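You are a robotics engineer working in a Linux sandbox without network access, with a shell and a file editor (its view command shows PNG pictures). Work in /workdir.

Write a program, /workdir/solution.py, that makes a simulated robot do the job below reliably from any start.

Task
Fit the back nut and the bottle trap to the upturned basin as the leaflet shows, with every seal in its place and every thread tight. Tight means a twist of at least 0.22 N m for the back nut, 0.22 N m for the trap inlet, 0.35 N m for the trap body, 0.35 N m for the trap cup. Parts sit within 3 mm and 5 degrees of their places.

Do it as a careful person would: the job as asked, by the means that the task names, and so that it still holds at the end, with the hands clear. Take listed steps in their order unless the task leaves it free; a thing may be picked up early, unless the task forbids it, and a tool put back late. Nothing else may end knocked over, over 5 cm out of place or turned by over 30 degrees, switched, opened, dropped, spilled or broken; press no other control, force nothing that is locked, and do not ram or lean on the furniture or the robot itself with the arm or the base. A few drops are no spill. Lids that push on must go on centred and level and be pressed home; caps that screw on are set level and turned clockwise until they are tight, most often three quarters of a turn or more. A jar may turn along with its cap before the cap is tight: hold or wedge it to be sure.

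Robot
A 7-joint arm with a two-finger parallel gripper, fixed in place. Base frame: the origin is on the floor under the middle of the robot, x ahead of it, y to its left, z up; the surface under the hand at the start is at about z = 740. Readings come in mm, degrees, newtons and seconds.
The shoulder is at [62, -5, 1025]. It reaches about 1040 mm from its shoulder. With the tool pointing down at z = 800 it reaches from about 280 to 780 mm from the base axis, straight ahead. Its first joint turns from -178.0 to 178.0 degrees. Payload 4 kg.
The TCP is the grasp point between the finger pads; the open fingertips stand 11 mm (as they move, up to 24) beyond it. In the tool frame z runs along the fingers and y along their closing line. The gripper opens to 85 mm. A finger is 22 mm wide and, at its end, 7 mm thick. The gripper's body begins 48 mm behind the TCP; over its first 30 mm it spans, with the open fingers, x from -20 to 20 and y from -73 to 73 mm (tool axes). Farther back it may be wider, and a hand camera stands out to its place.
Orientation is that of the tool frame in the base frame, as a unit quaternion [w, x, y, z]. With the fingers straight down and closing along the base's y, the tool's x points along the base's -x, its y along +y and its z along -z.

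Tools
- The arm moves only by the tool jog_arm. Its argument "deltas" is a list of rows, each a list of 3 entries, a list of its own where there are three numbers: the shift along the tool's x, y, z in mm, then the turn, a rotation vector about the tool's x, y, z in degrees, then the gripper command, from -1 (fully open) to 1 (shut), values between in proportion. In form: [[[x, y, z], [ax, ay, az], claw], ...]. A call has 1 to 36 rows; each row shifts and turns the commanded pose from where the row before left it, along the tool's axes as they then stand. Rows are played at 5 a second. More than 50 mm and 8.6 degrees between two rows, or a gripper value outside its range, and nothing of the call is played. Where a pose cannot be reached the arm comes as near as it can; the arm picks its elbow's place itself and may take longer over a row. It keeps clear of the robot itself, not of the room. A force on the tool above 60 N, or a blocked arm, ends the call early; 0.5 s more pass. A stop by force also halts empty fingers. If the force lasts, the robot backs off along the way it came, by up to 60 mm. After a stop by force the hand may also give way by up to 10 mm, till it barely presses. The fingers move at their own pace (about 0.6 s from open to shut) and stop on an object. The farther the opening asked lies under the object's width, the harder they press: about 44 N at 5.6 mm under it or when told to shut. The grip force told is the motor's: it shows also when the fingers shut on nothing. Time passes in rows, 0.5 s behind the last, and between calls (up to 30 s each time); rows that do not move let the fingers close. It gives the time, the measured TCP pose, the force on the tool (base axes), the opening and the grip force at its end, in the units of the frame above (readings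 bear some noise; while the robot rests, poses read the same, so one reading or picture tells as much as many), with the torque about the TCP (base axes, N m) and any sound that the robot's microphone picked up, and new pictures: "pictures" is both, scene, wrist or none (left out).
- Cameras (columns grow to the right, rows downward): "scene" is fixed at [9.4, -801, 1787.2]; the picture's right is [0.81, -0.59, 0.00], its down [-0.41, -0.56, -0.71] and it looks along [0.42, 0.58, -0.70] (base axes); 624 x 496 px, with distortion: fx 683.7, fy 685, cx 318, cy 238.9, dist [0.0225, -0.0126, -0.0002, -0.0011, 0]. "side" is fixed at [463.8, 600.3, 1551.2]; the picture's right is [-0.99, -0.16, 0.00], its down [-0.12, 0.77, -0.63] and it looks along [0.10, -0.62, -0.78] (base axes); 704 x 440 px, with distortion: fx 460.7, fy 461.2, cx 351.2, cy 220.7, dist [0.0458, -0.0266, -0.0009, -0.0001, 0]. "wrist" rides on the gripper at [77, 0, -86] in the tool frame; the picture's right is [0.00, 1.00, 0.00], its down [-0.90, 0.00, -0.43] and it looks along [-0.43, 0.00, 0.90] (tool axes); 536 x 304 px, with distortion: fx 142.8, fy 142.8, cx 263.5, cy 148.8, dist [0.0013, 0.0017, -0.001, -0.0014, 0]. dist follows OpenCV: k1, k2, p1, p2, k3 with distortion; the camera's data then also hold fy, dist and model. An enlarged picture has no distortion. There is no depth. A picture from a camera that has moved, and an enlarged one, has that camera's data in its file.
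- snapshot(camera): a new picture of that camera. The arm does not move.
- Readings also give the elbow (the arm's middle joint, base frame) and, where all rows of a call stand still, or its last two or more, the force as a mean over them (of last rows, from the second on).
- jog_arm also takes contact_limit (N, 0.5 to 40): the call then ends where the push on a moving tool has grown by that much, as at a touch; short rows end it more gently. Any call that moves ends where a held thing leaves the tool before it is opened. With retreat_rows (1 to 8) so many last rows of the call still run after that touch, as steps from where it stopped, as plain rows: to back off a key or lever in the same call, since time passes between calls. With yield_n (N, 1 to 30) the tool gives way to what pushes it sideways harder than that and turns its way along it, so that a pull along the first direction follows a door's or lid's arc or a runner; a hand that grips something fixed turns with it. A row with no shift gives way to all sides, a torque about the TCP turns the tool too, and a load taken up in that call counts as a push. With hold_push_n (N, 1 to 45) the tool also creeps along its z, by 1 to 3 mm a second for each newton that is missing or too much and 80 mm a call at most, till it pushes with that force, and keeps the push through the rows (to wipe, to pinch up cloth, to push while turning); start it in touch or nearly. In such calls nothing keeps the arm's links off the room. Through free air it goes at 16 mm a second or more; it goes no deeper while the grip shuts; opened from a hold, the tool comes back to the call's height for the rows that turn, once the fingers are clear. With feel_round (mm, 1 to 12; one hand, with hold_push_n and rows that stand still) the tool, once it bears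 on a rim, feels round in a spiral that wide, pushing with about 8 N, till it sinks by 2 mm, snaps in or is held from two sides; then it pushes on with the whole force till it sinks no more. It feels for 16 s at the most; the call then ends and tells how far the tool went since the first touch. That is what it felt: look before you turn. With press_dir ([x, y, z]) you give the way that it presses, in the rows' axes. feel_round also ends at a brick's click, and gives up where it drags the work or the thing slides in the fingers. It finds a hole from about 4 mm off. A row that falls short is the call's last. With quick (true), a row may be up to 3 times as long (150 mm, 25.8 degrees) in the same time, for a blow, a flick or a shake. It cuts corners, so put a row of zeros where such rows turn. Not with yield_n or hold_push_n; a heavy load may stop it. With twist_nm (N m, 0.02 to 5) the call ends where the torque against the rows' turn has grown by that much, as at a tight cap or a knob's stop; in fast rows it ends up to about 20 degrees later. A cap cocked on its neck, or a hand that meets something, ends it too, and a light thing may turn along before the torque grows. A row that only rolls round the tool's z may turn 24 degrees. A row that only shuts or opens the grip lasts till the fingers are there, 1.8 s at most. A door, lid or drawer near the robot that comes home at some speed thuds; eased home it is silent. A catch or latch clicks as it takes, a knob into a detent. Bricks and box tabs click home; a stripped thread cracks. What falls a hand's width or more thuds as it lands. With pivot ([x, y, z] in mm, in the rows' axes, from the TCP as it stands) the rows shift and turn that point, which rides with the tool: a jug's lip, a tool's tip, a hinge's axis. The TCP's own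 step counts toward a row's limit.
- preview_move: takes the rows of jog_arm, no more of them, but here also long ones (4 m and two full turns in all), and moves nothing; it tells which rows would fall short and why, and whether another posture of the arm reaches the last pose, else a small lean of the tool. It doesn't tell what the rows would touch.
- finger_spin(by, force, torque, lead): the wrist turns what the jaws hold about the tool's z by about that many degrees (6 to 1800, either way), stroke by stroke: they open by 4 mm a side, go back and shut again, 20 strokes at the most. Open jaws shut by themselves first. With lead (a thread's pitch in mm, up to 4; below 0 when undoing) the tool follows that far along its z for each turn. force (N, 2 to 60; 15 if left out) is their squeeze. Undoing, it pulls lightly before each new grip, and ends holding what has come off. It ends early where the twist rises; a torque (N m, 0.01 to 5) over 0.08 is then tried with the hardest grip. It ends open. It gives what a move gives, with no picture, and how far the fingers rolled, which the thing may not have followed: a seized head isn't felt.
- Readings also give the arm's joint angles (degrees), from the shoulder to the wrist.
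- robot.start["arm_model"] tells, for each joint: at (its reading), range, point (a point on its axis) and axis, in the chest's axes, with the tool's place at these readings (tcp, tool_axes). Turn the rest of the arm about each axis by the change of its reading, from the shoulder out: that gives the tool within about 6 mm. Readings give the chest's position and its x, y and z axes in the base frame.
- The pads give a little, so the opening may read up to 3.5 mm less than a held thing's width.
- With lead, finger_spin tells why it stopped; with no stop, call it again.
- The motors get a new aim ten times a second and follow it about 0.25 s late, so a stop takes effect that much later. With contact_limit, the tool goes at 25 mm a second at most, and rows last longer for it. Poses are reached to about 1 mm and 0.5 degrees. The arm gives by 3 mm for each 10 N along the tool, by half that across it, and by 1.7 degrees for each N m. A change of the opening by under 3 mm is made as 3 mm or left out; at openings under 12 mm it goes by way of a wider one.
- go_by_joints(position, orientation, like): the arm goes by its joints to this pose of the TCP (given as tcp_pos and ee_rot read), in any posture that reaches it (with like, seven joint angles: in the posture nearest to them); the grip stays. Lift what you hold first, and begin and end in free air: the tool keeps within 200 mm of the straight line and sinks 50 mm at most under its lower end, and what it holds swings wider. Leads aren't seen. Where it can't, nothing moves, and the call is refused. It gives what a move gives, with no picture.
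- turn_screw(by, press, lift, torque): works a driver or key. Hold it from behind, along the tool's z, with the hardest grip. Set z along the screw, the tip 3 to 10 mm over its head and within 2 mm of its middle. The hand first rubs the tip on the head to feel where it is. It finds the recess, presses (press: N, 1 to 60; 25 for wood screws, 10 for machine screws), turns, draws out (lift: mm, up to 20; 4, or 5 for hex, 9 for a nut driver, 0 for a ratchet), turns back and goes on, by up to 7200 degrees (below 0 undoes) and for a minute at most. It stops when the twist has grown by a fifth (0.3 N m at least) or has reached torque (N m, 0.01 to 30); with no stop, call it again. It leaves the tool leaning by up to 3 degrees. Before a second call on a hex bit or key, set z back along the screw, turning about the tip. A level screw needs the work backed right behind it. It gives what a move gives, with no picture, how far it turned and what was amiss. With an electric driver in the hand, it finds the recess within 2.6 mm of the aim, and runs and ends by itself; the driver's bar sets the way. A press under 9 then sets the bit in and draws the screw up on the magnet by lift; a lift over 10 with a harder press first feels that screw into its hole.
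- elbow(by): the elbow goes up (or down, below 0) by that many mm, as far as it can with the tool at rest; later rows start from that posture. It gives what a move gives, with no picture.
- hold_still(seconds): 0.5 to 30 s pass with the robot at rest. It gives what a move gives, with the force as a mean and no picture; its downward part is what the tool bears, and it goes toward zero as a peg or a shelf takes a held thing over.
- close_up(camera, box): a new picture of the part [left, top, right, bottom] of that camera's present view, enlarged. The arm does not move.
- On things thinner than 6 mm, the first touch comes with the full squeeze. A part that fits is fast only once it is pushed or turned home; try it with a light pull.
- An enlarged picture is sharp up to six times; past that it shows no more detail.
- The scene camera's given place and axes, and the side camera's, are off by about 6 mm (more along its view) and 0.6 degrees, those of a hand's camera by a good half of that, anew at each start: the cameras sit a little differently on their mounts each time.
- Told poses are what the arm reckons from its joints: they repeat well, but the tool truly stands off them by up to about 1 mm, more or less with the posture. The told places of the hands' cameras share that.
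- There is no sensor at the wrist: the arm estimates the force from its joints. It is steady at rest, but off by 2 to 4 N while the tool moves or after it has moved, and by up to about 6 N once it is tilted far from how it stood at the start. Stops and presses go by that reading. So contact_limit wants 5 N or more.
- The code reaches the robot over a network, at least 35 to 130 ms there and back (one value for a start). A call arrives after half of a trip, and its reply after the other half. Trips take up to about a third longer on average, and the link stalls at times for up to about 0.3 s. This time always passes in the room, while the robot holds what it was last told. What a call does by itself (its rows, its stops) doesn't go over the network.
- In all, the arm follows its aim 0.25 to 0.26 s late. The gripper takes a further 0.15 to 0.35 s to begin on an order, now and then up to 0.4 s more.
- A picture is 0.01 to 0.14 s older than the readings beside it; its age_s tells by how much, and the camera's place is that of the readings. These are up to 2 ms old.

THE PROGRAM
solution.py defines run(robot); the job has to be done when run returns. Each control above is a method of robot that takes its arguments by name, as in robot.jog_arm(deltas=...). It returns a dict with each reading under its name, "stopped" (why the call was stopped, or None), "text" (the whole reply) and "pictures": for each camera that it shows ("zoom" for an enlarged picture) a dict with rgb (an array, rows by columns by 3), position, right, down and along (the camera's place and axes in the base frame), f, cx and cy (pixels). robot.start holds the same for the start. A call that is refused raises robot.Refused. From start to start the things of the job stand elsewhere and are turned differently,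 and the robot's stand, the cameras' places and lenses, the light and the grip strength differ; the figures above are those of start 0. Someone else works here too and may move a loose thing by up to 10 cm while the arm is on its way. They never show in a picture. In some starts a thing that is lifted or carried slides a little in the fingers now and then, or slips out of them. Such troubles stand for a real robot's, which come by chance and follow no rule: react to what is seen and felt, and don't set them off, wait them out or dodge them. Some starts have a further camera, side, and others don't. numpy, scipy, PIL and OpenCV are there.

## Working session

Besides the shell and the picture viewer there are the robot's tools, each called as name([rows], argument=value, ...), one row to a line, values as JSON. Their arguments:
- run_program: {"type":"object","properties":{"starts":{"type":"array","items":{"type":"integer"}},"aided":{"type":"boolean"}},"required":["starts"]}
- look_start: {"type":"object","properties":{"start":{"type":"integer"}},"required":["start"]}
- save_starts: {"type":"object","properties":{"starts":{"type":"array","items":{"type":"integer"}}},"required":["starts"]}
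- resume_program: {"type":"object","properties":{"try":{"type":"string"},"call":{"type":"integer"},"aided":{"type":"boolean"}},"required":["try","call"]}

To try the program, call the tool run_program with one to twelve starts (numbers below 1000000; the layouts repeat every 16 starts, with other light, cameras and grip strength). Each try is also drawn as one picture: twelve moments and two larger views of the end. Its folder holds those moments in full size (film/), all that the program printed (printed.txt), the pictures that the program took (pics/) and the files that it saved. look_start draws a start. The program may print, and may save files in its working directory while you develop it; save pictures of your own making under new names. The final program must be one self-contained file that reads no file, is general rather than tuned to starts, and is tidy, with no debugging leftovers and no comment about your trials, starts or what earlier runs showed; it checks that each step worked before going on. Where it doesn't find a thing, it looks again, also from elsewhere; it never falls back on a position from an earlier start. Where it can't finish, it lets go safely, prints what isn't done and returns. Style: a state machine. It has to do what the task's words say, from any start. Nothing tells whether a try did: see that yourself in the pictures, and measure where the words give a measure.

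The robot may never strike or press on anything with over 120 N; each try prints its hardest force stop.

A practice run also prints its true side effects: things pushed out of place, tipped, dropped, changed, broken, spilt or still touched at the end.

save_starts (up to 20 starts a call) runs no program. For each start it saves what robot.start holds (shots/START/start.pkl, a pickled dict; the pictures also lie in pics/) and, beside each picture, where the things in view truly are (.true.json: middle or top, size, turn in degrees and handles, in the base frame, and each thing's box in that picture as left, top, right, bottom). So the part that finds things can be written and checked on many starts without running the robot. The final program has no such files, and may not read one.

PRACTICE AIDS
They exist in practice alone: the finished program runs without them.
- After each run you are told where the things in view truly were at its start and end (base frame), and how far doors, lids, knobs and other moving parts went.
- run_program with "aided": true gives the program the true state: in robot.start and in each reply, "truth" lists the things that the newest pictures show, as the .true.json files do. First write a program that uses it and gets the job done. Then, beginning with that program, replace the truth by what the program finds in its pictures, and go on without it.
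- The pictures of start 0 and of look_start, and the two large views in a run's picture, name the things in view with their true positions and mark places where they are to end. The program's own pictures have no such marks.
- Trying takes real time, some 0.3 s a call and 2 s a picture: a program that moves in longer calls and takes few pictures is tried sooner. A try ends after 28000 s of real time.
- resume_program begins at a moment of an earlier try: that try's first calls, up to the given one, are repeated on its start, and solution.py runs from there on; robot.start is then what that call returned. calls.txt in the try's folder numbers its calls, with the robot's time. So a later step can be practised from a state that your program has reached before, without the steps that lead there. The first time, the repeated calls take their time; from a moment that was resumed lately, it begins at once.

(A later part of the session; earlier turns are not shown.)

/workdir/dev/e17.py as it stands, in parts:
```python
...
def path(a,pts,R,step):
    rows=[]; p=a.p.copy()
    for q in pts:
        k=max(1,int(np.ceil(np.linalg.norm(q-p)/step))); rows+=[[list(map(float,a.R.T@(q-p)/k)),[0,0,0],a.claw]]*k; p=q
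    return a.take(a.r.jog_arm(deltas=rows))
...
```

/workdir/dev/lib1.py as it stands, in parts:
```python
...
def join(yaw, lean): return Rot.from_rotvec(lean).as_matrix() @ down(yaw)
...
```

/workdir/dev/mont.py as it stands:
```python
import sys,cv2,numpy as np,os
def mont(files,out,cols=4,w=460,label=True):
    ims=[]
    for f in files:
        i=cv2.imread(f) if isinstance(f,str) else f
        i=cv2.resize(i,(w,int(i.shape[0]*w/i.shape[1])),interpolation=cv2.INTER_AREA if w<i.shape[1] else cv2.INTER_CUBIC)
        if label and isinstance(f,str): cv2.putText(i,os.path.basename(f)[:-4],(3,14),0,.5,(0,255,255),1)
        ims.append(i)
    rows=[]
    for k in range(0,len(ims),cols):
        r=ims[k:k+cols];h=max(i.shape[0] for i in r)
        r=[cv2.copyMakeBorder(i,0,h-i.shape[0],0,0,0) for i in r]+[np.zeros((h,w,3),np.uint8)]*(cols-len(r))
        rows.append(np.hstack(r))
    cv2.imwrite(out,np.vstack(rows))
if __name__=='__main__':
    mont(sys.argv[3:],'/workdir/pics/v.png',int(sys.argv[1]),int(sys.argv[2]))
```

View /workdir/pics/v.png

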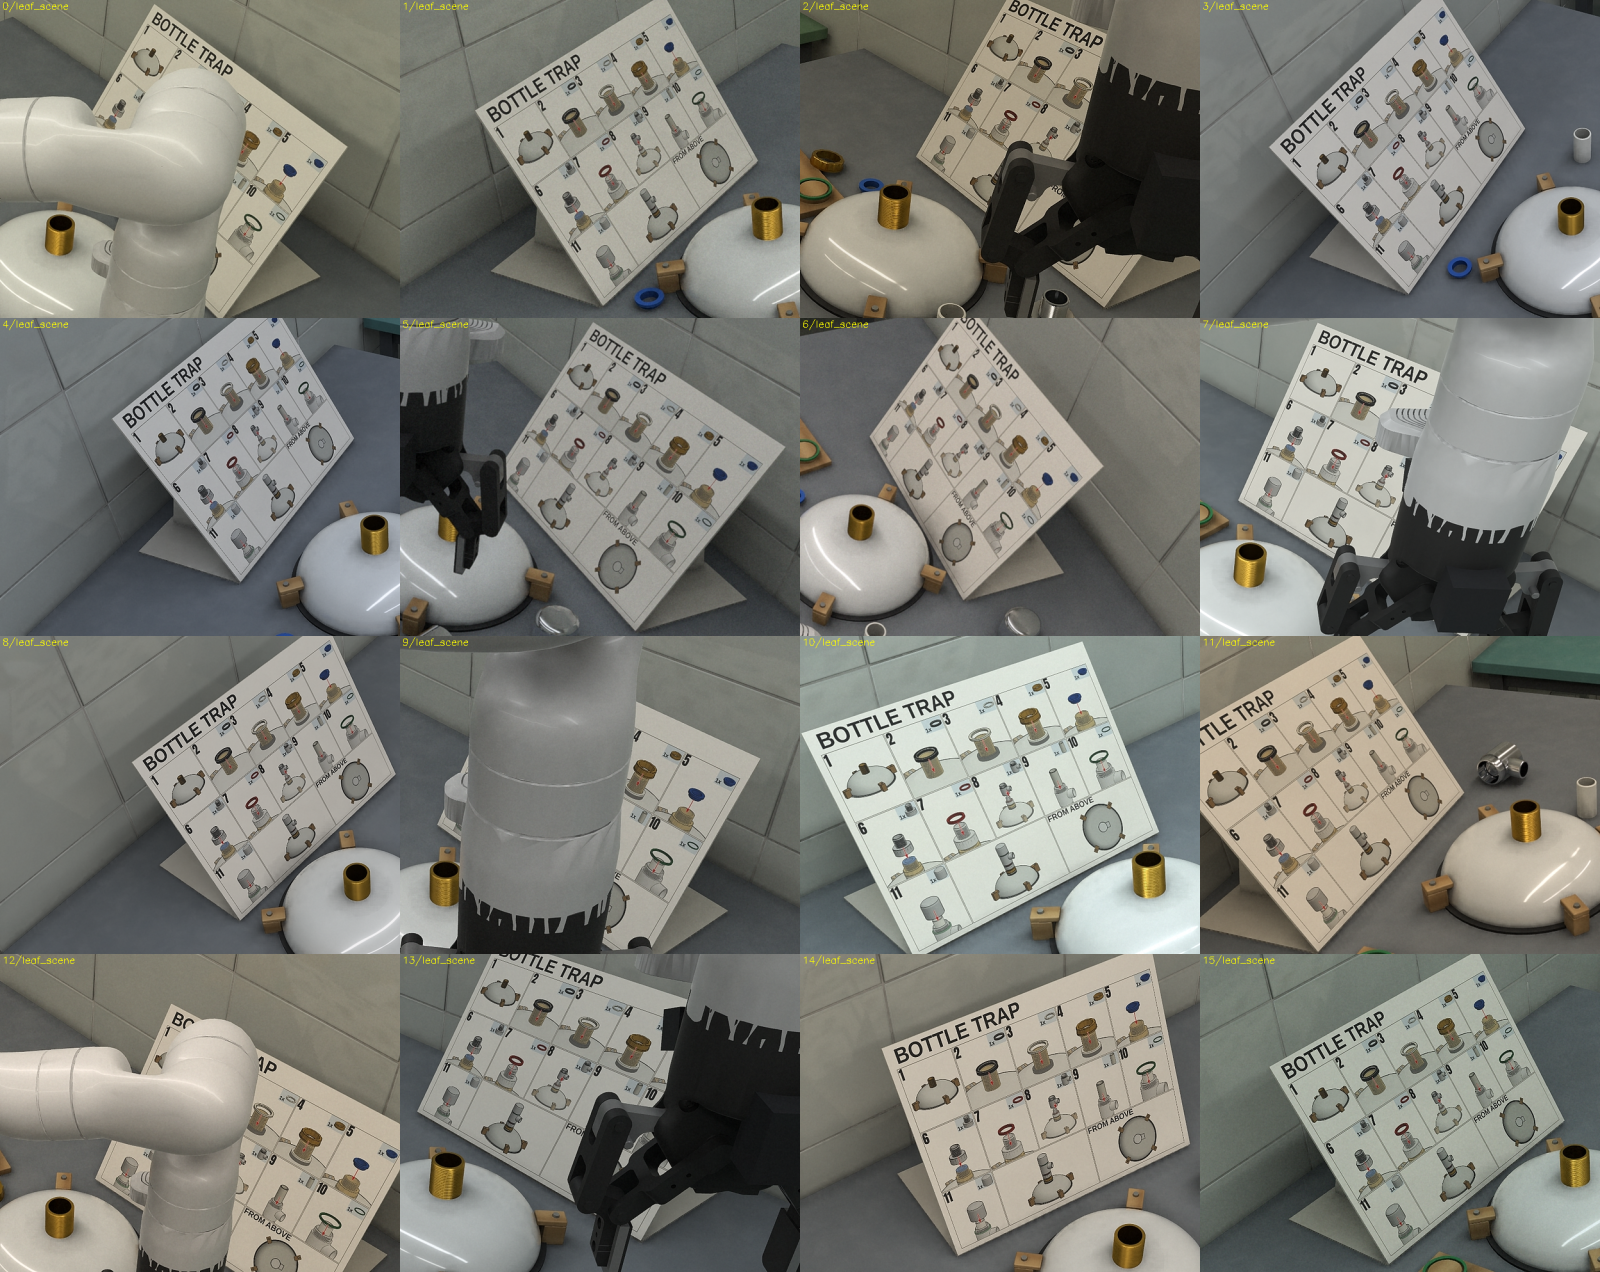

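```bash
cd /workdir; for s in 8 9 10 11 12 13 14 15; do ln -sfn ../runs/029_start$s dev/d$s; done; for s in 0 1 2 3 4 5 6 7; do ln -sfn ../runs/028_start$s dev/d$s; done
cat > dev/rectify.py <<'E'
import pickle,numpy as np,cv2
def load(s,n): return pickle.load(open(f'/workdir/dev/d{s}/{n}.pkl','rb'))
def project(pic,P):
    d=np.asarray(P,float)-pic['position']; z=d@pic['along']
    return np.stack([pic['cx']+pic['f']*(d@pic['right'])/z,pic['cy']+pic['f']*(d@pic['down'])/z],-1)
def rect(pic,c,half,step):
    a=np.arange(half,-half,-step); X,Y=np.meshgrid(a,a,indexing='ij'); G=np.stack([X,Y,X*0],-1)+c; uv=project(pic,G).astype(np.float32)
    return cv2.remap(pic['rgb'],uv[...,0],uv[...,1],1)[:,:,::-1].copy()
E
python3 - <<'E'
import sys; sys.path.insert(0,'/workdir/dev')
from rectify import *; from mont import mont
ims=[]
for s in range(16):
    p=load(s,'basin'); c=p['position']*[1,1,0]+[0,0,775]; ims.append(rect(p,c,230,1.5))
for s in (1,3,8,10): ims.append(cv2.rotate(load(s,'leaf_wrist')['rgb'][:,120:426,::-1].copy(),cv2.ROTATE_90_COUNTERCLOCKWISE))
mont(ims,'/workdir/pics/v.png',5,306)
E
```

```text
(no output)
```

View /workdir/pics/v.png

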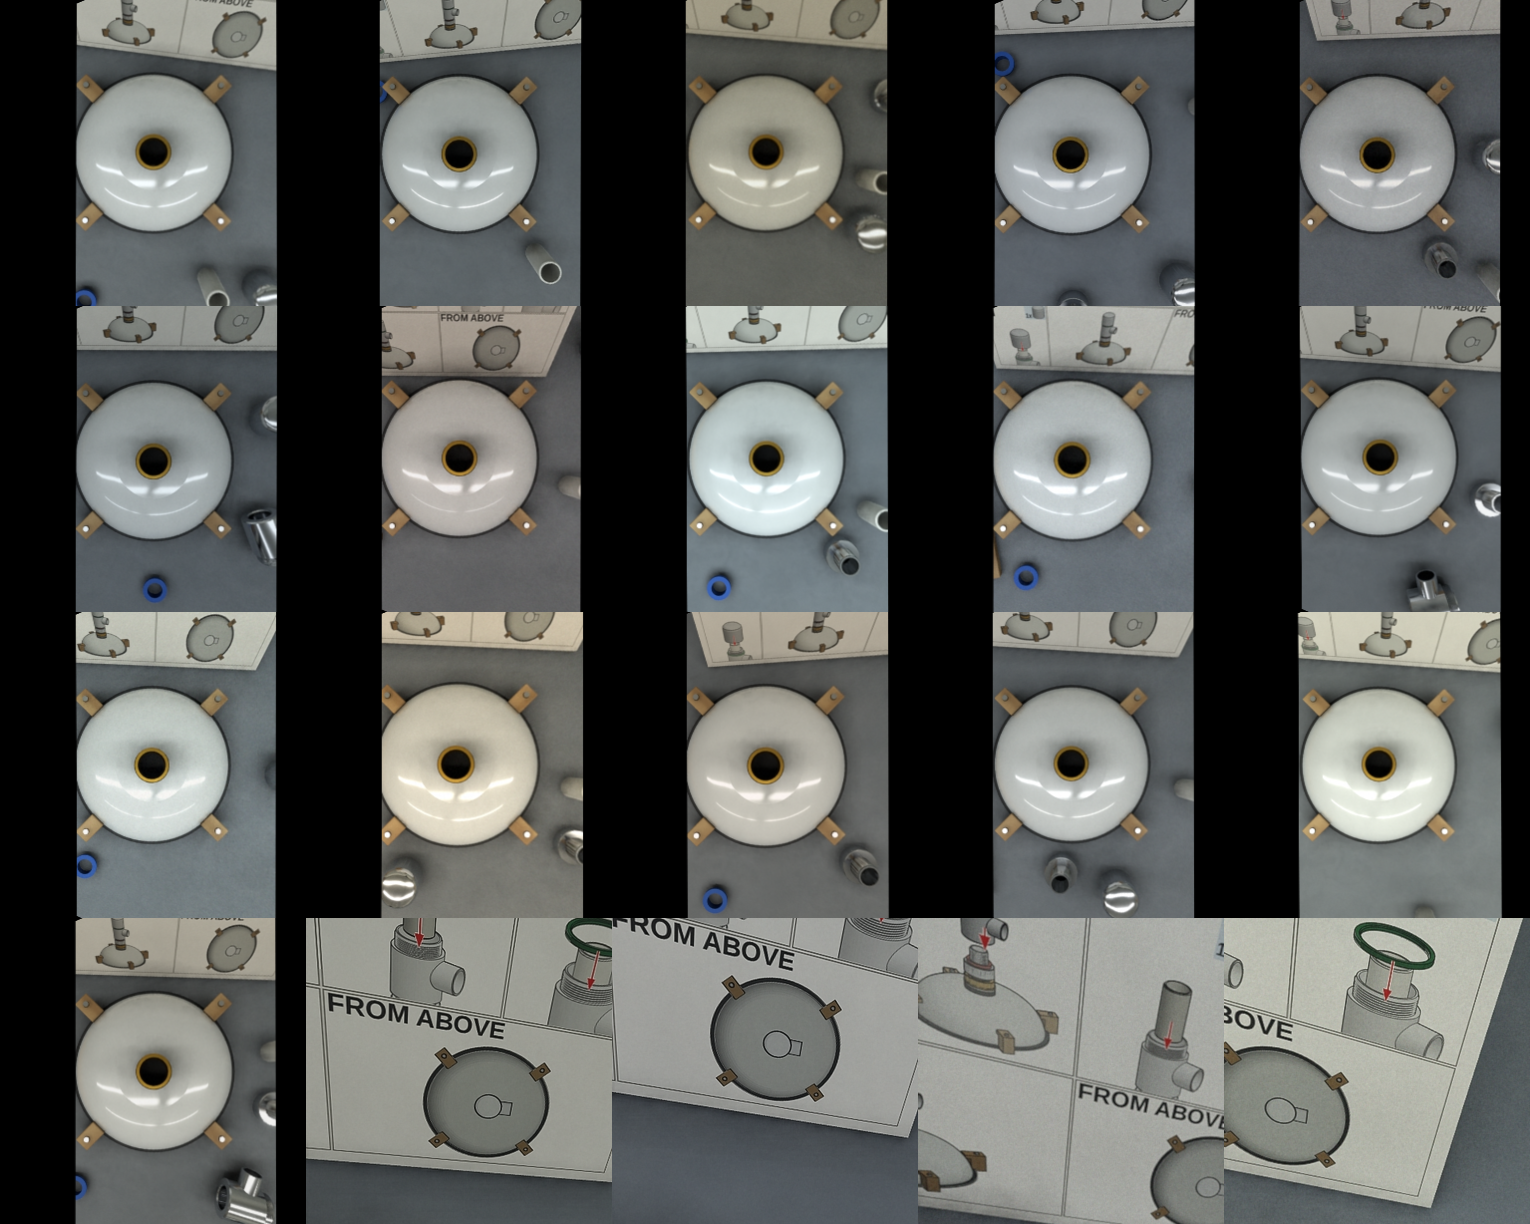

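```bash
cd /workdir; python3 - <<'E'
import sys; sys.path.insert(0,'/workdir/dev')
from rectify import *; from mont import mont
ims=[]
for s in (0,2,6,10,11):
  for n in ('body','cup','inlet'):
    for k in range(3):
        p=load(s,n+str(k)); c=np.array(p['truth']['trap '+n]['centre']); u,v=project(p,c); u=int(np.clip(u,130,406)); v=int(np.clip(v,130,176))
        ims.append(p['rgb'][v-130:v+130,u-130:u+130,::-1].copy())
mont(ims,'/workdir/pics/v.png',9,200)
E
```

```text
(no output)
```

View /workdir/pics/v.png

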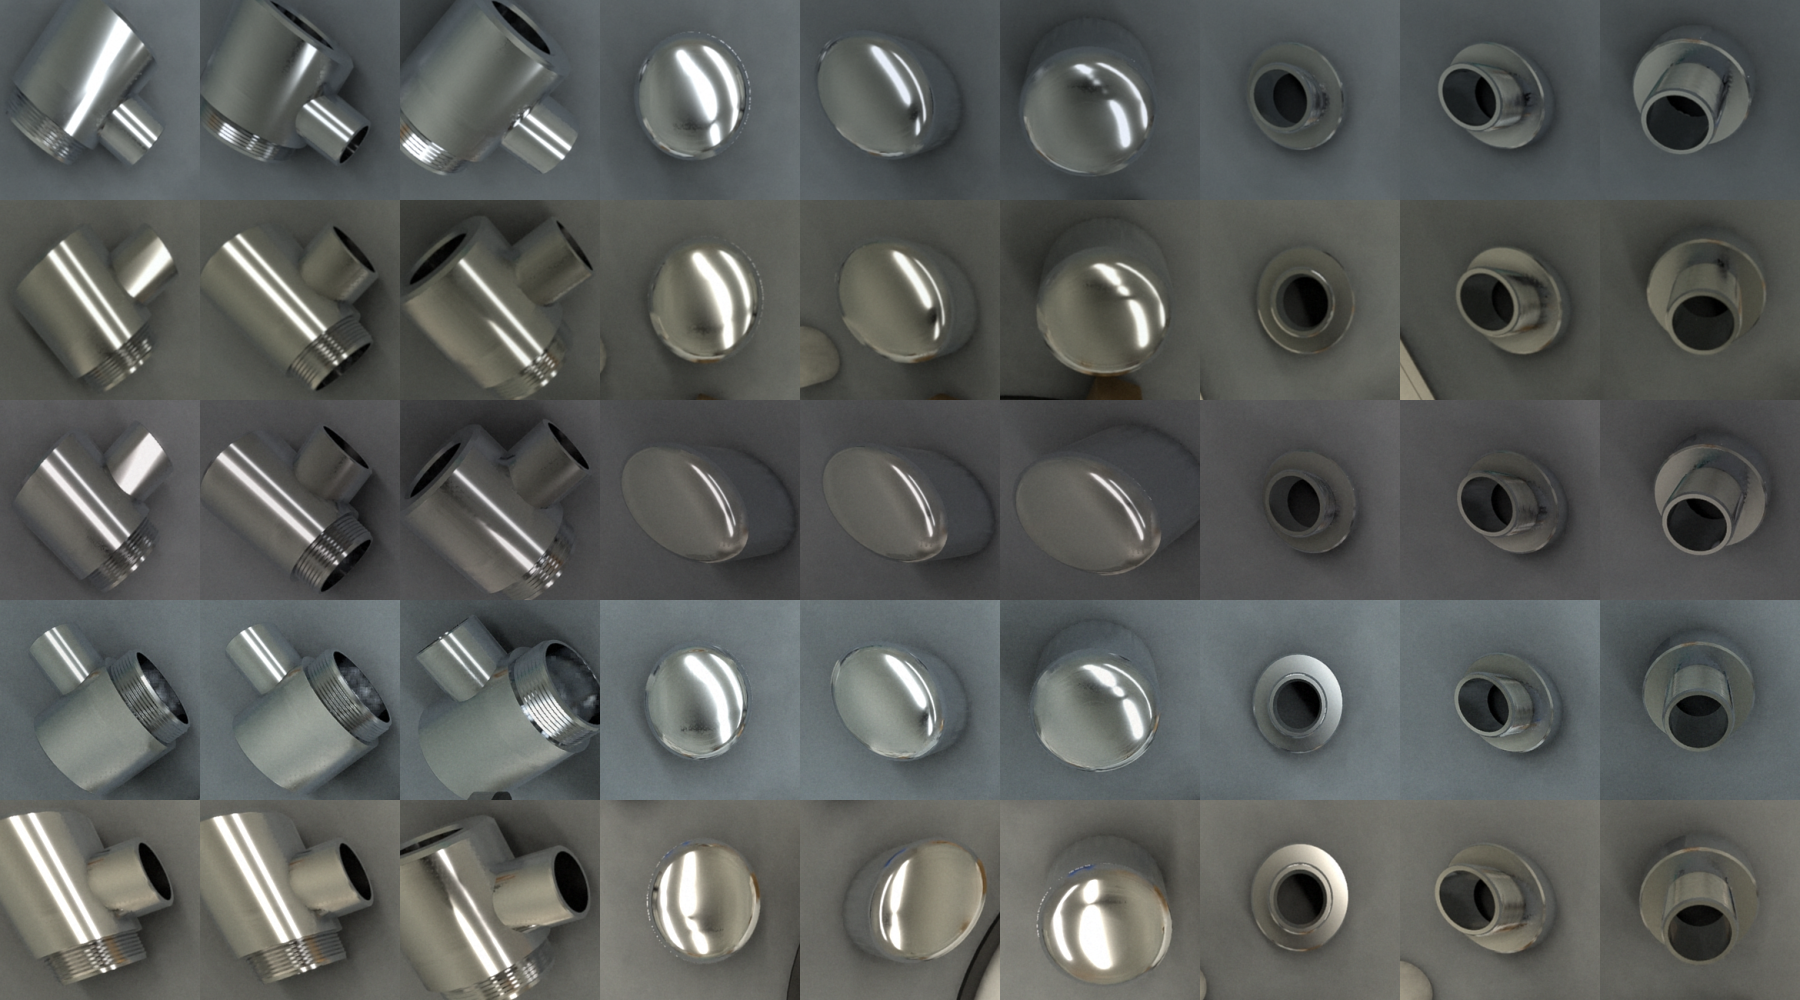

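```bash
cd /workdir; mkdir -p src; python3 - <<'E'
import sys; sys.path.insert(0,'/workdir/dev')
from rectify import *; from mont import mont
def edges(rgb):
    im=cv2.GaussianBlur(np.log(rgb.astype(np.float32)+20),(0,0),1.1)
    L=im.mean(2); ch=np.dstack([L,.7*(im[...,0]-im[...,1]),.5*(im[...,1]-im[...,2])])
    gx,gy=cv2.Sobel(ch,-1,1,0)/8,cv2.Sobel(ch,-1,0,1)/8
    k=(gx**2+gy**2).argmax(2)[...,None]; gx,gy=[np.take_along_axis(g,k,2)[...,0] for g in (gx,gy)]
    m=np.hypot(gx,gy); n=np.median(m)
    e=cv2.Canny((gx*1e4).astype(np.int16),(gy*1e4).astype(np.int16),2.2e4*n,3.5e4*n,L2gradient=True)
    return e,n
ims=[]
for s,n in [(0,'body0'),(0,'cup2'),(6,'inlet0'),(6,'cup0'),(2,'nut0'),(5,'nut1'),(9,'blue0'),(4,'green1'),(11,'tube2'),(3,'sur3'),(6,'sur4'),(7,'sur1')]:
    p=load(s,n); e,nn=edges(p['rgb']); im=p['rgb'][:,:,::-1].copy(); im[e>0]=(0,255,255); ims.append(im); print(s,n,round(nn,4),round(p['f']))
mont(ims,'/workdir/pics/v.png',3,536)
E
```

```text
0 body0 0.0041 505
0 cup2 0.0039 781
6 inlet0 0.0046 499
6 cup0 0.005 517
2 nut0 0.0047 529
5 nut1 0.0068 511
9 blue0 0.0038 516
4 green1 0.0074 494
11 tube2 0.0052 741
3 sur3 0.004 286
6 sur4 0.0053 286
7 sur1 0.0029 286
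```

View /workdir/pics/v.png

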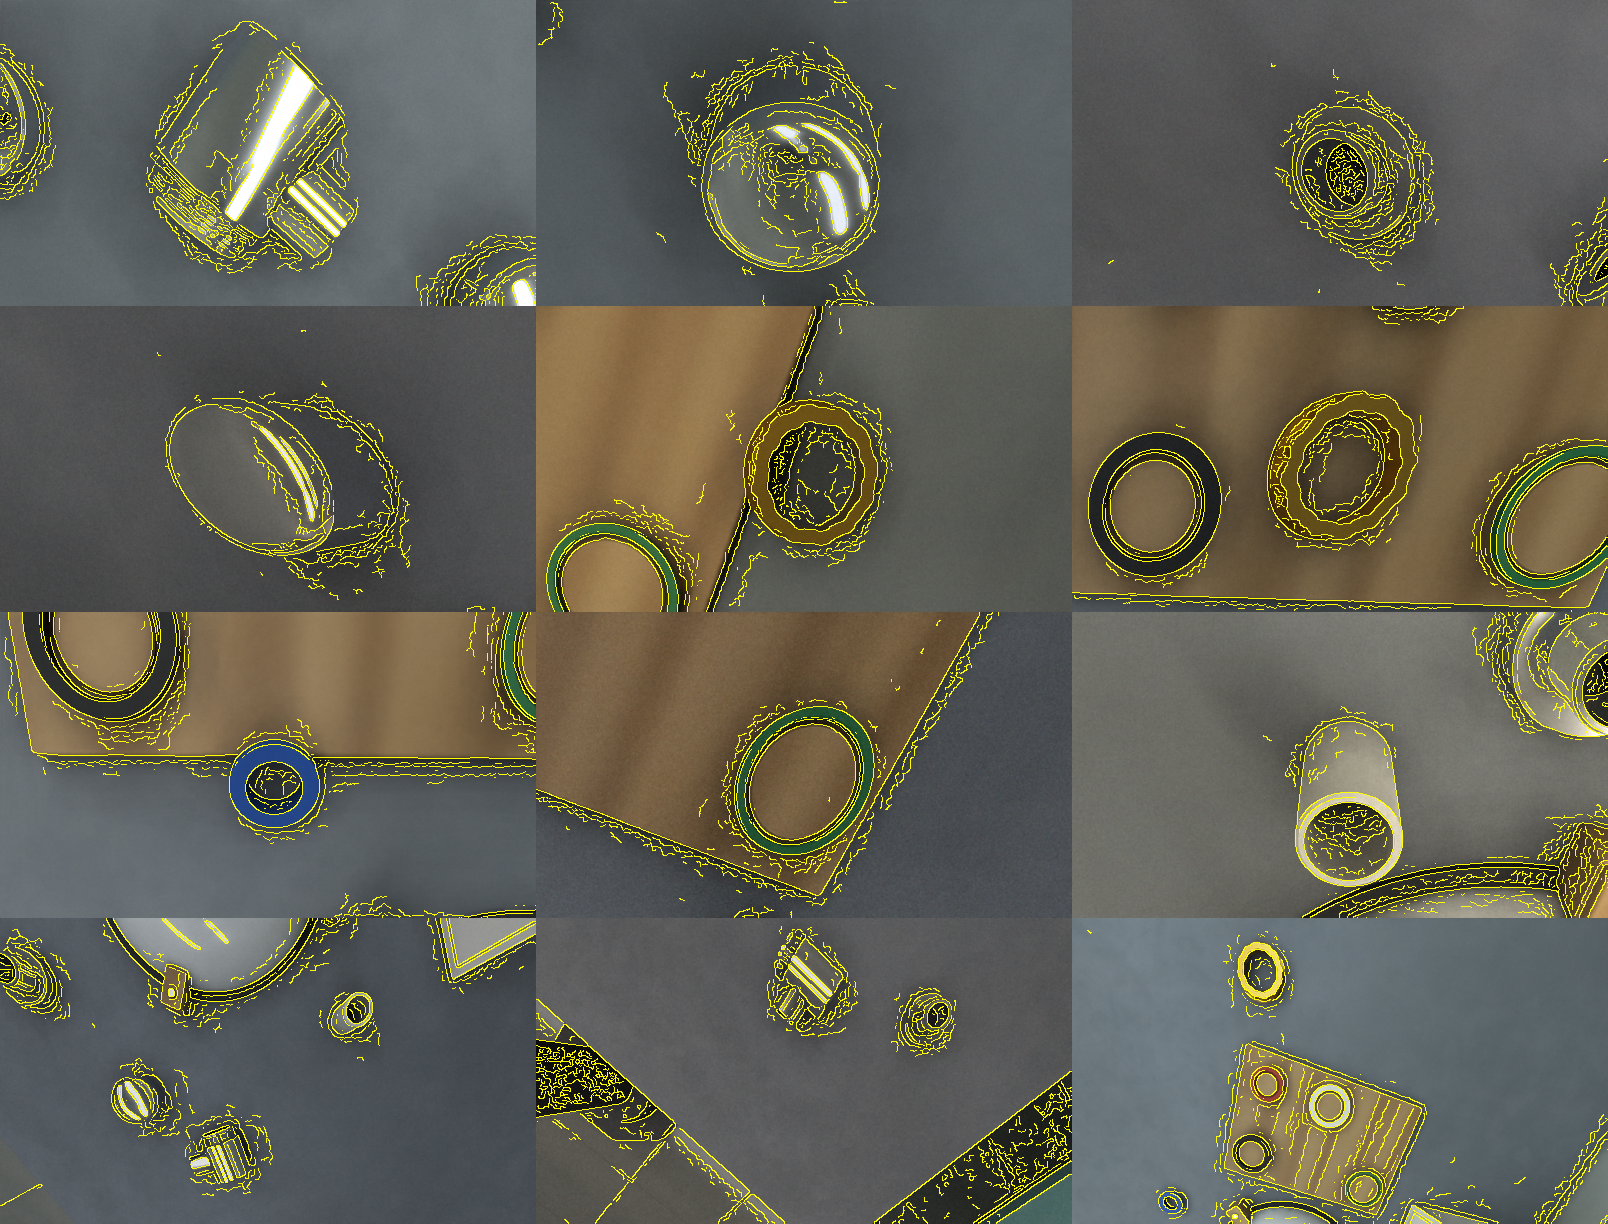

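```bash
cd /workdir; python3 - <<'E'
import sys; sys.path.insert(0,'/workdir/dev')
from rectify import *; from mont import mont
def edges(rgb):
    im=cv2.GaussianBlur(np.sqrt(rgb.astype(np.float32)+10),(0,0),1.1)
    ch=im@np.float32([[.33,.6,0],[.34,-.6,.45],[.33,0,-.45]])
    g=[cv2.Sobel(ch,-1,*d)/8 for d in((1,0),(0,1))]
    g=[x-(cv2.medianBlur(np.clip(x*400+128,0,255).astype(np.uint8),13)-127.5)/400 for x in g]
    k=(g[0]**2+g[1]**2).argmax(2)[...,None]; gx,gy=[np.take_along_axis(x,k,2)[...,0] for x in g]
    m=np.hypot(gx,gy); n=np.percentile(m,30)
    e=cv2.Canny((gx*1e3).astype(np.int16),(gy*1e3).astype(np.int16),2.6e3*n,4.5e3*n,L2gradient=True)
    return e,n
ims=[]
for s,n in [(0,'body0'),(0,'cup2'),(6,'inlet0'),(6,'cup0'),(2,'nut0'),(5,'nut1'),(9,'blue0'),(10,'body2'),(11,'tube2'),(3,'sur3'),(6,'sur4'),(7,'sur1')]:
    p=load(s,n); e,nn=edges(p['rgb']); im=p['rgb'][:,:,::-1].copy(); im[e>0]=(0,255,255); ims.append(im); print(s,n,round(nn,4),end='; ')
mont(ims,'/workdir/pics/v.png',3,536)
E
```

```text
0 body0 0.0122; 0 cup2 0.0126; 6 inlet0 0.0168; 6 cup0 0.0176; 2 nut0 0.015; 5 nut1 0.0149; 9 blue0 0.0088; 10 body2 0.0231; 11 tube2 0.0176; 3 sur3 0.0121; 6 sur4 0.0182; 7 sur1 0.0087; 
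```

View /workdir/pics/v.png

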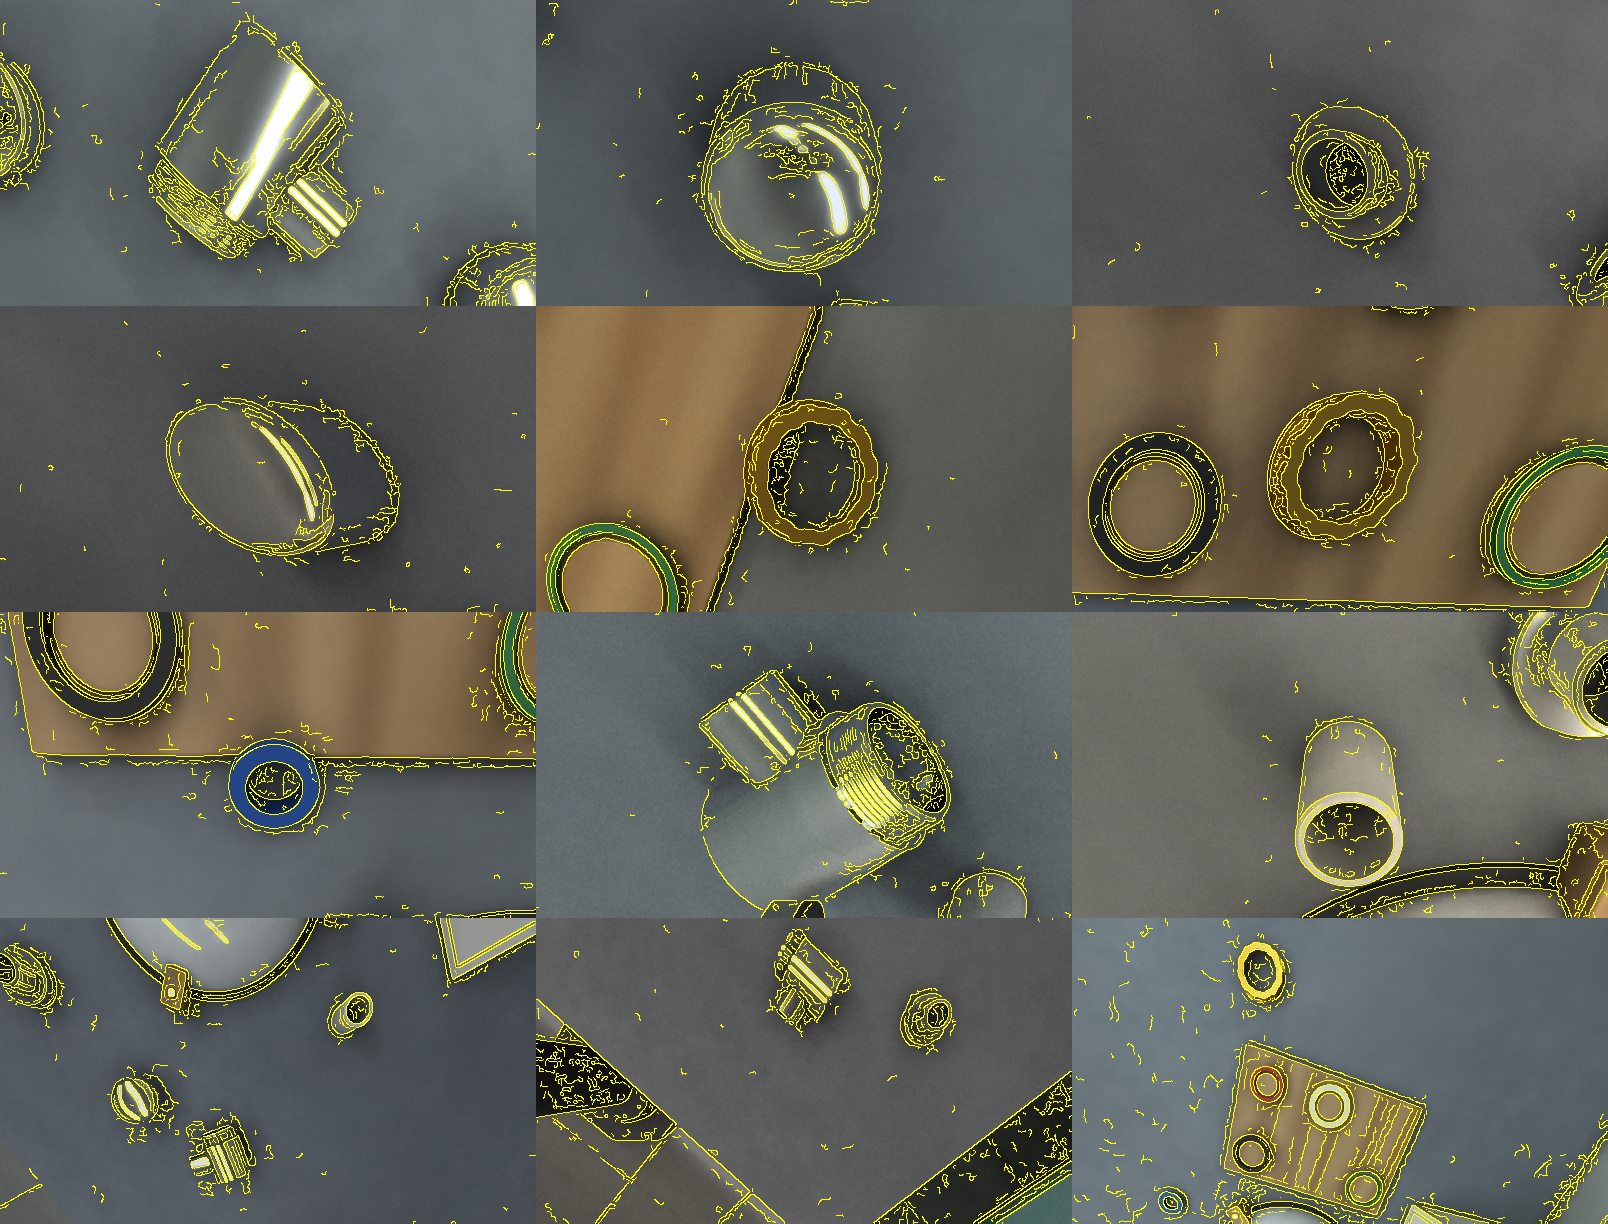

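```bash
cd /workdir; cat > src/a_geometry.py <<'E'
"""Fits the back nut and the bottle trap to the upturned basin.

The hand camera finds each part by fitting a solid model to the edges in its pictures. A state
machine then takes the parts in the leaflet's order: find, grasp, place, tighten, check.
Lengths are in mm and angles in degrees.
"""
import itertools
from dataclasses import dataclass
from functools import cached_property

import cv2
import numpy as np
from scipy.spatial.transform import Rotation

# ---------------------------------------------------------------- geometry

X, Y, Z = np.eye(3)


def unit(v):
    return v / (np.linalg.norm(v, axis=-1, keepdims=True) + 1e-9)


def level(v):
    return v * (1, 1, 0)


def wrap(angle):
    return (angle + 180) % 360 - 180


def turn(vector):
    return Rotation.from_rotvec(vector, degrees=True).as_matrix()


def heading(v):
    return np.degrees(np.arctan2(v[1], v[0]))


def towards(angle):
    return turn(angle * Z)[:, 0]


def angle_between(a, b):
    return np.degrees(np.arccos(np.clip(unit(a) @ unit(b), -1, 1)))


def swing(a, b):
    """Rotation vector of the shortest turn from direction a to direction b."""
    return unit(np.cross(a, b)) * angle_between(a, b)


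def spaced(start, end, step):
    return np.linspace(start, end, max(2, int(np.linalg.norm(np.subtract(end, start)) / step) + 2))


def grid(centre, half, step):
    """Points on a level square; the rows run along x and the columns along y."""
    ticks = np.arange(-(half // step), half // step + 1) * step
    return centre + ticks[:, None, None] * X + ticks[None, :, None] * Y


class Pose:
    """A rigid transform with position p and rotation matrix R."""

    def __init__(self, p=(0, 0, 0), R=np.eye(3)):
        self.p, self.R = np.array(p, float), np.array(R, float)

    def __matmul__(self, other):
        if isinstance(other, Pose):
            return Pose(self @ other.p, self.R @ other.R)
        return np.asarray(other) @ self.R.T + self.p

    @cached_property
    def inv(self):
        return Pose(-self.p @ self.R, self.R.T)

    @property
    def axis(self):
        return self.R[:, 2]

    @property
    def tilt(self):
        return angle_between(self.axis, Z)

    def moved(self, shift):
        return Pose(self.p + shift, self.R)

    def turned(self, vector, pivot):
        R = turn(vector)
        return Pose(pivot + R @ (self.p - pivot), R @ self.R)


def signed_distance(*excess):
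    return np.sqrt(sum(np.maximum(e, 0) ** 2 for e in excess)) + np.minimum(np.maximum.reduce(excess), 0)


@dataclass
class Tube:
    """A hollow cylinder round the z axis of its pose."""
    outer: float
    inner: float
    bottom: float
    top: float
    pose: Pose = Pose()

    def gap(self, points):
        q = self.pose.inv @ points
        r, z = np.hypot(q[..., 0], q[..., 1]), q[..., 2]
        radial = np.maximum(r - self.outer, self.inner - r) if self.inner else r - self.outer
        return signed_distance(radial, np.maximum(z - self.top, self.bottom - z))

    @staticmethod
    def spokes(radius, step):
        a = spaced(0, 2 * np.pi, step / radius)[1:]
        return np.c_[np.cos(a), np.sin(a), 0 * a]

    def edges(self, eye, step):
        """Points and tangents of the rims and of the two outline sides as seen from eye."""
        points, tangents = [], []
        for radius, z in itertools.product(filter(None, (self.outer, self.inner)), (self.bottom, self.top)):
            spokes = self.spokes(radius, step)
            points.append(radius * spokes + z * Z)
            tangents.append(np.cross(Z, spokes))
        eye = level(self.pose.inv @ eye)
        if np.linalg.norm(eye) > 1.5 * self.outer:
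            half = np.degrees(np.arccos(self.outer / np.linalg.norm(eye)))
            for side in (half, -half):
                points.append(self.outer * towards(heading(eye) + side) + spaced(self.bottom * Z, self.top * Z, step))
                tangents.append(np.broadcast_to(Z, points[-1].shape))
        return self.pose @ np.vstack(points), np.vstack(tangents) @ self.pose.R.T

    def skin(self, step):
        rim = self.outer * self.spokes(self.outer, step)
        return self.pose @ np.vstack([rim + z * Z for z in spaced(self.bottom, self.top, step)])


@dataclass
class Block:
    """A box between two corners in the frame of its pose."""
    low: tuple
    high: tuple
    pose: Pose = Pose()

    def gap(self, points):
        q = self.pose.inv @ points
        return signed_distance(*np.moveaxis(np.maximum(q - self.high, self.low - q), -1, 0))

    def edges(self, eye, step):
        corners = np.array(list(itertools.product(*zip(self.low, self.high))), float)
        lines = [spaced(a, b, step) for a, b in itertools.combinations(corners, 2) if np.count_nonzero(a - b) == 1]
        tangents = [np.broadcast_to(unit(line[-1] - line[0]), line.shape) for line in lines]
        return self.pose @ np.vstack(lines), np.vstack(tangents) @ self.pose.R.T

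    def skin(self, step):
        q = np.array(list(itertools.product(*(spaced(a, b, step) for a, b in zip(self.low, self.high)))))
        return self.pose @ q[(np.isclose(q, self.low) | np.isclose(q, self.high)).any(1)]


def gap(solids, pose, points):
    """Signed distance from points to solids that stand at pose."""
    local = pose.inv @ points
    return np.minimum.reduce([solid.gap(local) for solid in solids])


def skin(solids, step):
    return np.vstack([solid.skin(step) for solid in solids])


def outline(solids, pose, eye, step, screens=()):
    """Points and tangents of the edges seen from eye; screens are other (solids, pose) in the way."""
    points, tangents = map(np.vstack, zip(*(solid.edges(pose.inv @ eye, step) for solid in solids)))
    points, tangents = pose @ points, tangents @ pose.R.T
    rays = points[:, None] + unit(eye - points)[:, None] * np.geomspace(1, 90, 30)[:, None]
    seen = np.all([gap(*body, rays).min(1) > -0.2 for body in [(solids, pose), *screens]], axis=0)
    return points[seen], tangents[seen]
E
cat > src/c_vision.py <<'E'


# ---------------------------------------------------------------- vision

PLANAR = (1, 1, 0, 0, 0, 1)
UPRIGHT = (1, 1, 1, 0, 0, 1)
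FREE = (1, 1, 1, 1, 1, 1)


class Picture:
    """An undistorted picture with its camera's pose."""

    def __init__(self, shot, correction=Pose()):
        self.rgb = shot['rgb']
        self.pose = Pose(shot['position'], np.c_[shot['right'], shot['down'], shot['along']]) @ correction
        self.f, self.centre = shot['f'], np.array([shot['cx'], shot['cy']])

    def project(self, points):
        q = self.pose.inv @ points
        return (self.f * q[..., :2] / np.maximum(q[..., 2:], 1) + self.centre).astype(np.float32)

    def shows(self, points):
        uv = self.project(points)
        return ((uv > 2) & (uv < np.subtract(self.rgb.shape[1::-1], 3))).all(-1)

    def pixel_size(self, point):
        return (self.pose.inv @ point)[2] / self.f

    def sample(self, image, points):
        """Values of an image of this picture's size at a two-dimensional array of points."""
        return cv2.remap(image, self.project(points), None, cv2.INTER_LINEAR)

    @cached_property
    def edge_field(self):
        """Edge strength from 0 to 1 times the doubled normal direction; soft shadows are left out."""
        image = cv2.GaussianBlur(np.sqrt(self.rgb.astype(np.float32) + 10), (0, 0), 1.1)
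        image = image @ np.float32([[0.33, 0.5, 0], [0.34, -0.5, 0.4], [0.33, 0, -0.4]])
        slopes = [cv2.Sobel(image, -1, *order) * 50 + 128 for order in ((1, 0), (0, 1))]
        gx, gy = [s - cv2.medianBlur(np.clip(s + 0.5, 0, 255).astype(np.uint8), 13) for s in slopes]
        doubled = cv2.GaussianBlur(np.dstack([(gx ** 2 - gy ** 2).sum(2), (2 * gx * gy).sum(2)]), (0, 0), 0.6)
        strength = np.sqrt(np.linalg.norm(doubled, axis=2)) + 1e-3
        scale = cv2.dilate(strength, np.ones((7, 7))) + 3.5 * max(np.percentile(strength, 30), 2)
        return doubled / (strength * scale)[..., None]

    def doubled_normals(self, points, tangents):
        tx, ty = unit(self.project(points + tangents) - self.project(points)).T
        return np.c_[ty ** 2 - tx ** 2, -2 * tx * ty]

    def match(self, points, tangents, reach):
        """For each outline point: the direction across the edge, the offset of the best edge, its strength."""
        across = unit(np.cross(tangents, points - self.pose.p))
        offsets = np.linspace(-1, 1, 25) * max(reach, self.pixel_size(points.mean(0)))
        field = self.sample(self.edge_field, points[:, None] + across[:, None] * offsets[:, None])
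        response = np.maximum(np.einsum('nkc,nc->nk', field, self.doubled_normals(points, tangents)), 0)
        best = (response * (1 - 0.3 * np.abs(offsets) / offsets[-1])).argmax(1)
        return across, offsets[best], response[np.arange(len(best)), best]

    def scan(self, points, tangents, shifts, spread):
        """Summed edge support of an outline for each of many shifts, and how many of its points are in view."""
        key = 'spread%d' % spread
        if key not in self.__dict__:
            angles = np.arange(12) * np.pi / 6
            maps = np.maximum(self.edge_field @ np.float32([np.cos(angles), np.sin(angles)]), 0) ** 2
            maps = np.dstack([cv2.dilate(m, np.ones((2 * spread + 1,) * 2)) for m in np.moveaxis(maps, 2, 0)])
            self.__dict__[key] = np.pad(maps, ((1, 1), (1, 1), (0, 0)), constant_values=np.nan)
        maps = self.__dict__[key]
        normals = self.doubled_normals(points, tangents)
        bins = np.rint(np.arctan2(normals[:, 1], normals[:, 0]) * 6 / np.pi).astype(int) % 12
        q = np.float32(self.pose.inv @ points) + np.float32(shifts @ self.pose.R)[:, None]
        u, v = [np.clip(self.f * q[..., k] / q[..., 2] + self.centre[k] + 1.5, 0, maps.shape[1 - k] - 1).astype(int)
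                for k in (0, 1)]
        values = maps[v, u, bins]
        return np.nansum(values, 1), np.isfinite(values).sum(1)


def visible_edges(solids, pose, picture, step, screens):
    points, tangents = outline(solids, pose, picture.pose.p, step, screens)
    seen = picture.shows(points)
    return points[seen], tangents[seen]


def robust_solve(rows, offsets, weights, stiffness, scale):
    """Least squares that plays down the offsets that do not agree with the rest."""
    step = np.zeros(rows.shape[1])
    for attempt in range(4):
        w = weights / (1 + ((offsets - rows @ step) / (scale * (1 if attempt else 3))) ** 2)
        step = np.linalg.solve(rows.T * w @ rows + np.diag(stiffness), rows.T * w @ offsets)
    return step


def support(solids, pose, pictures, step=2.0, screens=()):
    """The share of the outline that lies on edges, and the outline's length per picture."""
    strengths = [np.zeros(1)]
    for picture in pictures:
        points, tangents = visible_edges(solids, pose, picture, step, screens)
        if len(points):
            strengths.append(picture.match(points, tangents, 0.45)[2])
    strengths = np.concatenate(strengths)
    return np.mean(strengths ** 2), len(strengths) * step / len(pictures)


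def refine(solids, pose, pictures, freedom, reaches=(3, 2, 1.2, 0.8), step=2.0, screens=(), frame=np.eye(3)):
    """Draws the outline onto the edges; freedom names the shifts and turns allowed, in the axes of frame."""
    stiffness = np.where(freedom, [0.1, 0.1, 0.1, 0.01, 0.01, 0.01], 1e9)
    for reach in reaches:
        views = [(picture, *visible_edges(solids, pose, picture, step, screens)) for picture in pictures]
        views = [(points, *picture.match(points, tangents, reach)) for picture, points, tangents in views if len(points)]
        if not views:
            break
        points, across, offsets, strengths = map(np.concatenate, zip(*views))
        pivot = points.mean(0)
        rows = np.c_[across @ frame, np.radians(np.cross(points - pivot, across)) @ frame]
        change = robust_solve(rows, offsets, strengths ** 2, stiffness, reach / 3)
        pose = pose.turned(frame @ change[3:], pivot).moved(frame @ change[:3])
    return pose


def search(solids, poses, pictures, half, pitch, step=4.0, screens=(), keep=4):
    """The best few of the given poses, each shifted level within half to where it finds most edges."""
    shifts = grid(np.zeros(3), half, pitch).reshape(-1, 3)
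    found = []
    for pose in poses:
        total, count, expected = np.zeros(len(shifts)), np.zeros(len(shifts)), 0
        for picture in pictures:
            points, tangents = outline(solids, pose, picture.pose.p, step, screens)
            if picture.shows(points).any():
                spread = int(np.clip(round(0.55 * pitch / picture.pixel_size(points.mean(0))), 1, 6))
                summed, seen = picture.scan(points, tangents, shifts, spread)
                total, count, expected = total + summed, count + seen, max(expected, len(points))
        scores = total / np.maximum(count, max(0.8 * expected, 1))
        found.append((scores.max(), pose.moved(shifts[scores.argmax()])))
    return [pose for _, pose in sorted(found, key=lambda item: -item[0])[:keep]]


def calibrate(solids, pose, pictures):
    """From several pictures of one fixed thing: its pose and the error of the camera's mount."""
    correction = Pose()
    for reach in (6, 4, 3, 2, 1.2, 0.8, 0.6, 0.6):
        rows, offsets, weights = [], [], []
        for picture in pictures:
            points, tangents = visible_edges(solids, pose, picture, 1.0, ())
            if len(points):
                across, offset, strength = picture.match(points, tangents, reach)
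                local = across @ picture.pose.R
                rows.append(np.c_[across, -local, -np.radians(np.cross(picture.pose.inv @ points, local))])
                offsets.append(offset)
                weights.append(strength ** 2)
        change = robust_solve(*map(np.concatenate, (rows, offsets, weights)), [0.01] * 3 + [0.1] * 3 + [5] * 3, reach / 3)
        nudge = Pose(change[3:6], turn(change[6:]))
        pose, correction = pose.moved(change[:3]), correction @ nudge
        for picture in pictures:
            picture.pose = picture.pose @ nudge
    return pose, correction
E
cat > dev/vt.py <<'E'
import sys,pickle,glob,time,os
src=''.join(open(f).read() for f in sorted(glob.glob('/workdir/src/[a-z]_*.py')))
exec(compile(src,'src','exec'))
sys.path.insert(0,'/workdir/dev')
from mont import mont
np.set_printoptions(precision=2,suppress=True,linewidth=170)
def load(s,n): return pickle.load(open(f'/workdir/dev/d{s}/{n}.pkl','rb'))
def draw(pic,bodies,crop=None,screens=()):
    im=pic.rgb[:,:,::-1].copy()
    for k,(solids,pose) in enumerate(bodies):
        pts,_=outline(solids,pose,pic.pose.p,max(1.5,3*pic.pixel_size(pose.p)),screens)
        for u,v in pic.project(pts):
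            if 0<=u<im.shape[1]-.5 and 0<=v<im.shape[0]-.5: im[int(v+.5),int(u+.5)]=[(0,255,255),(255,0,255),(0,255,0)][k%3]
    return im
E
cat > dev/t10.py <<'E'
exec(open('/workdir/dev/vt.py').read())
STUB=[Tube(20.5,16.23,-3,0)]
B0={0:(712,-51),1:(617,-97),2:(617,-49),3:(618,-53),4:(620,-150),5:(621,-147),6:(719,-50),7:(617,-150),8:(669,4),9:(719,-98),10:(616,-102),11:(619,-154),12:(617,-95),13:(664,-102),14:(615,-98),15:(715,0)}
class Rim(Tube):
    def edges(self,eye,step):
        p,t=Tube.edges(self,eye,step); k=p[:,2]>self.top-.01; return p[k],t[k]
STUB=[Rim(20.5,16.23,-3,0)]
out={}
for s in range(16):
    t=time.time(); P=[Picture(load(s,'cal%d'%k)) for k in range(7)]
    pose=Pose([*B0[s],855]); pose=search(STUB,[pose],P[:1],12,1.5)[0]
    pose,c=calibrate(STUB,pose,P); out[s]=(pose.p,c.p,c.R)
    res=[refine(STUB,pose,[p],PLANAR,(1,.6,.6)).p-pose.p for p in P]
    print(s,pose.p,c.p,Rotation.from_matrix(c.R).as_rotvec(degrees=True),'res',np.linalg.norm(res,axis=1),'sup %.2f'%support(STUB,pose,P)[0],'%.1fs'%(time.time()-t))
pickle.dump(out,open('/workdir/dev/cal.pkl','wb'))
mont([draw(p,[(STUB,pose)]) for p in P[:6]],'/workdir/pics/v.png',3,536)
E
python3 dev/t10.py
```

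```text
0 [715.12 -50.9  866.55] [  1.03   4.06 -12.64] [-0.48  0.31 -0.48] res [0.02 0.01 0.62 0.24 0.14 0.01 0.27] sup 0.52 0.4s
1 [618.83 -98.64 853.96] [ 2.22  2.49 -1.37] [ 0.22 -0.09 -0.3 ] res [0.09 0.24 0.05 0.14 0.09 0.01 0.  ] sup 0.76 0.4s
2 [617.35 -48.97 853.62] [-3.25  0.96 -4.31] [-0.07  0.52  0.32] res [0.12 0.15 0.2  0.23 0.26 0.1  0.  ] sup 0.73 0.4s
3 [618.43 -50.24 852.91] [-0.38 -1.81  2.23] [ 0.37 -0.04  0.06] res [0.04 0.17 0.13 0.13 0.14 0.04 0.  ] sup 0.76 0.4s
4 [ 619.06 -148.8   855.  ] [ 2.38  0.28 -3.89] [-0.16 -0.62 -0.1 ] res [0.05 0.27 0.04 1.78 0.1  0.04 0.  ] sup 0.63 0.4s
5 [ 617.96 -149.2   860.2 ] [-1.01  6.55 -4.88] [ 0.2  -0.21  0.08] res [0.14 0.16 0.51 0.23 0.08 0.15 0.  ] sup 0.68 0.4s
6 [717.27 -49.38 853.54] [-0.01 -1.61 -2.23] [-0.19 -0.47 -0.06] res [0.05 0.18 0.08 0.13 0.08 0.03 0.  ] sup 0.73 0.3s
7 [ 617.91 -149.42  851.35] [ 2.   -0.01 -3.16] [ 0.35 -0.27  0.12] res [0.03 0.32 0.33 0.3  0.12 0.05 0.  ] sup 0.78 0.3s
8 [668.05   1.08 853.71] [-1.63  1.1   4.67] [ 0.13  0.35 -0.03] res [0.15 0.09 0.49 0.03 0.14 0.03 0.  ] sup 0.71 0.4s
9 [718.84 -99.62 852.73] [ 1.38 -1.83 -2.08] [-0.73 -0.52 -0.06] res [0.02 0.12 0.11 0.14 0.08 0.02 0.  ] sup 0.77 0.4s
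10 [617.44 -99.97 840.27] [ 3.7  -5.67  5.16] [ 0.22 -0.48  0.04] res [0.07 0.23 0.09 0.3  0.09 0.1  0.  ] sup 0.65 0.3s
11 [ 618.6  -150.89  863.05] [-0.94  0.21 -0.29] [0.07 0.07 0.01] res [0.14 0.2  0.16 0.13 0.12 0.12 0.  ] sup 0.68 0.4s
12 [618.67 -98.06 856.23] [ 1.33 -1.39  3.  ] [-1.4   0.27 -0.71] res [0.09 0.08 0.16 0.07 2.19 0.15 0.  ] sup 0.59 0.4s
13 [667.91 -99.66 843.31] [ 2.46 -4.48  2.87] [ 0.12 -0.09  0.16] res [0.04 0.15 0.12 0.24 0.12 0.57 0.  ] sup 0.67 0.4s
14 [618.11 -99.93 840.01] [ 1.21 -2.24  4.41] [-0.25  0.39 -0.16] res [0.05 0.02 0.06 0.01 0.04 0.14 0.  ] sup 0.70 0.4s
15 [718.82   0.08 853.26] [ 3.39 -1.26  0.33] [-0.27 -0.11 -0.15] res [0.09 0.09 0.22 0.26 0.21 0.11 0.  ] sup 0.76 0.4s
```

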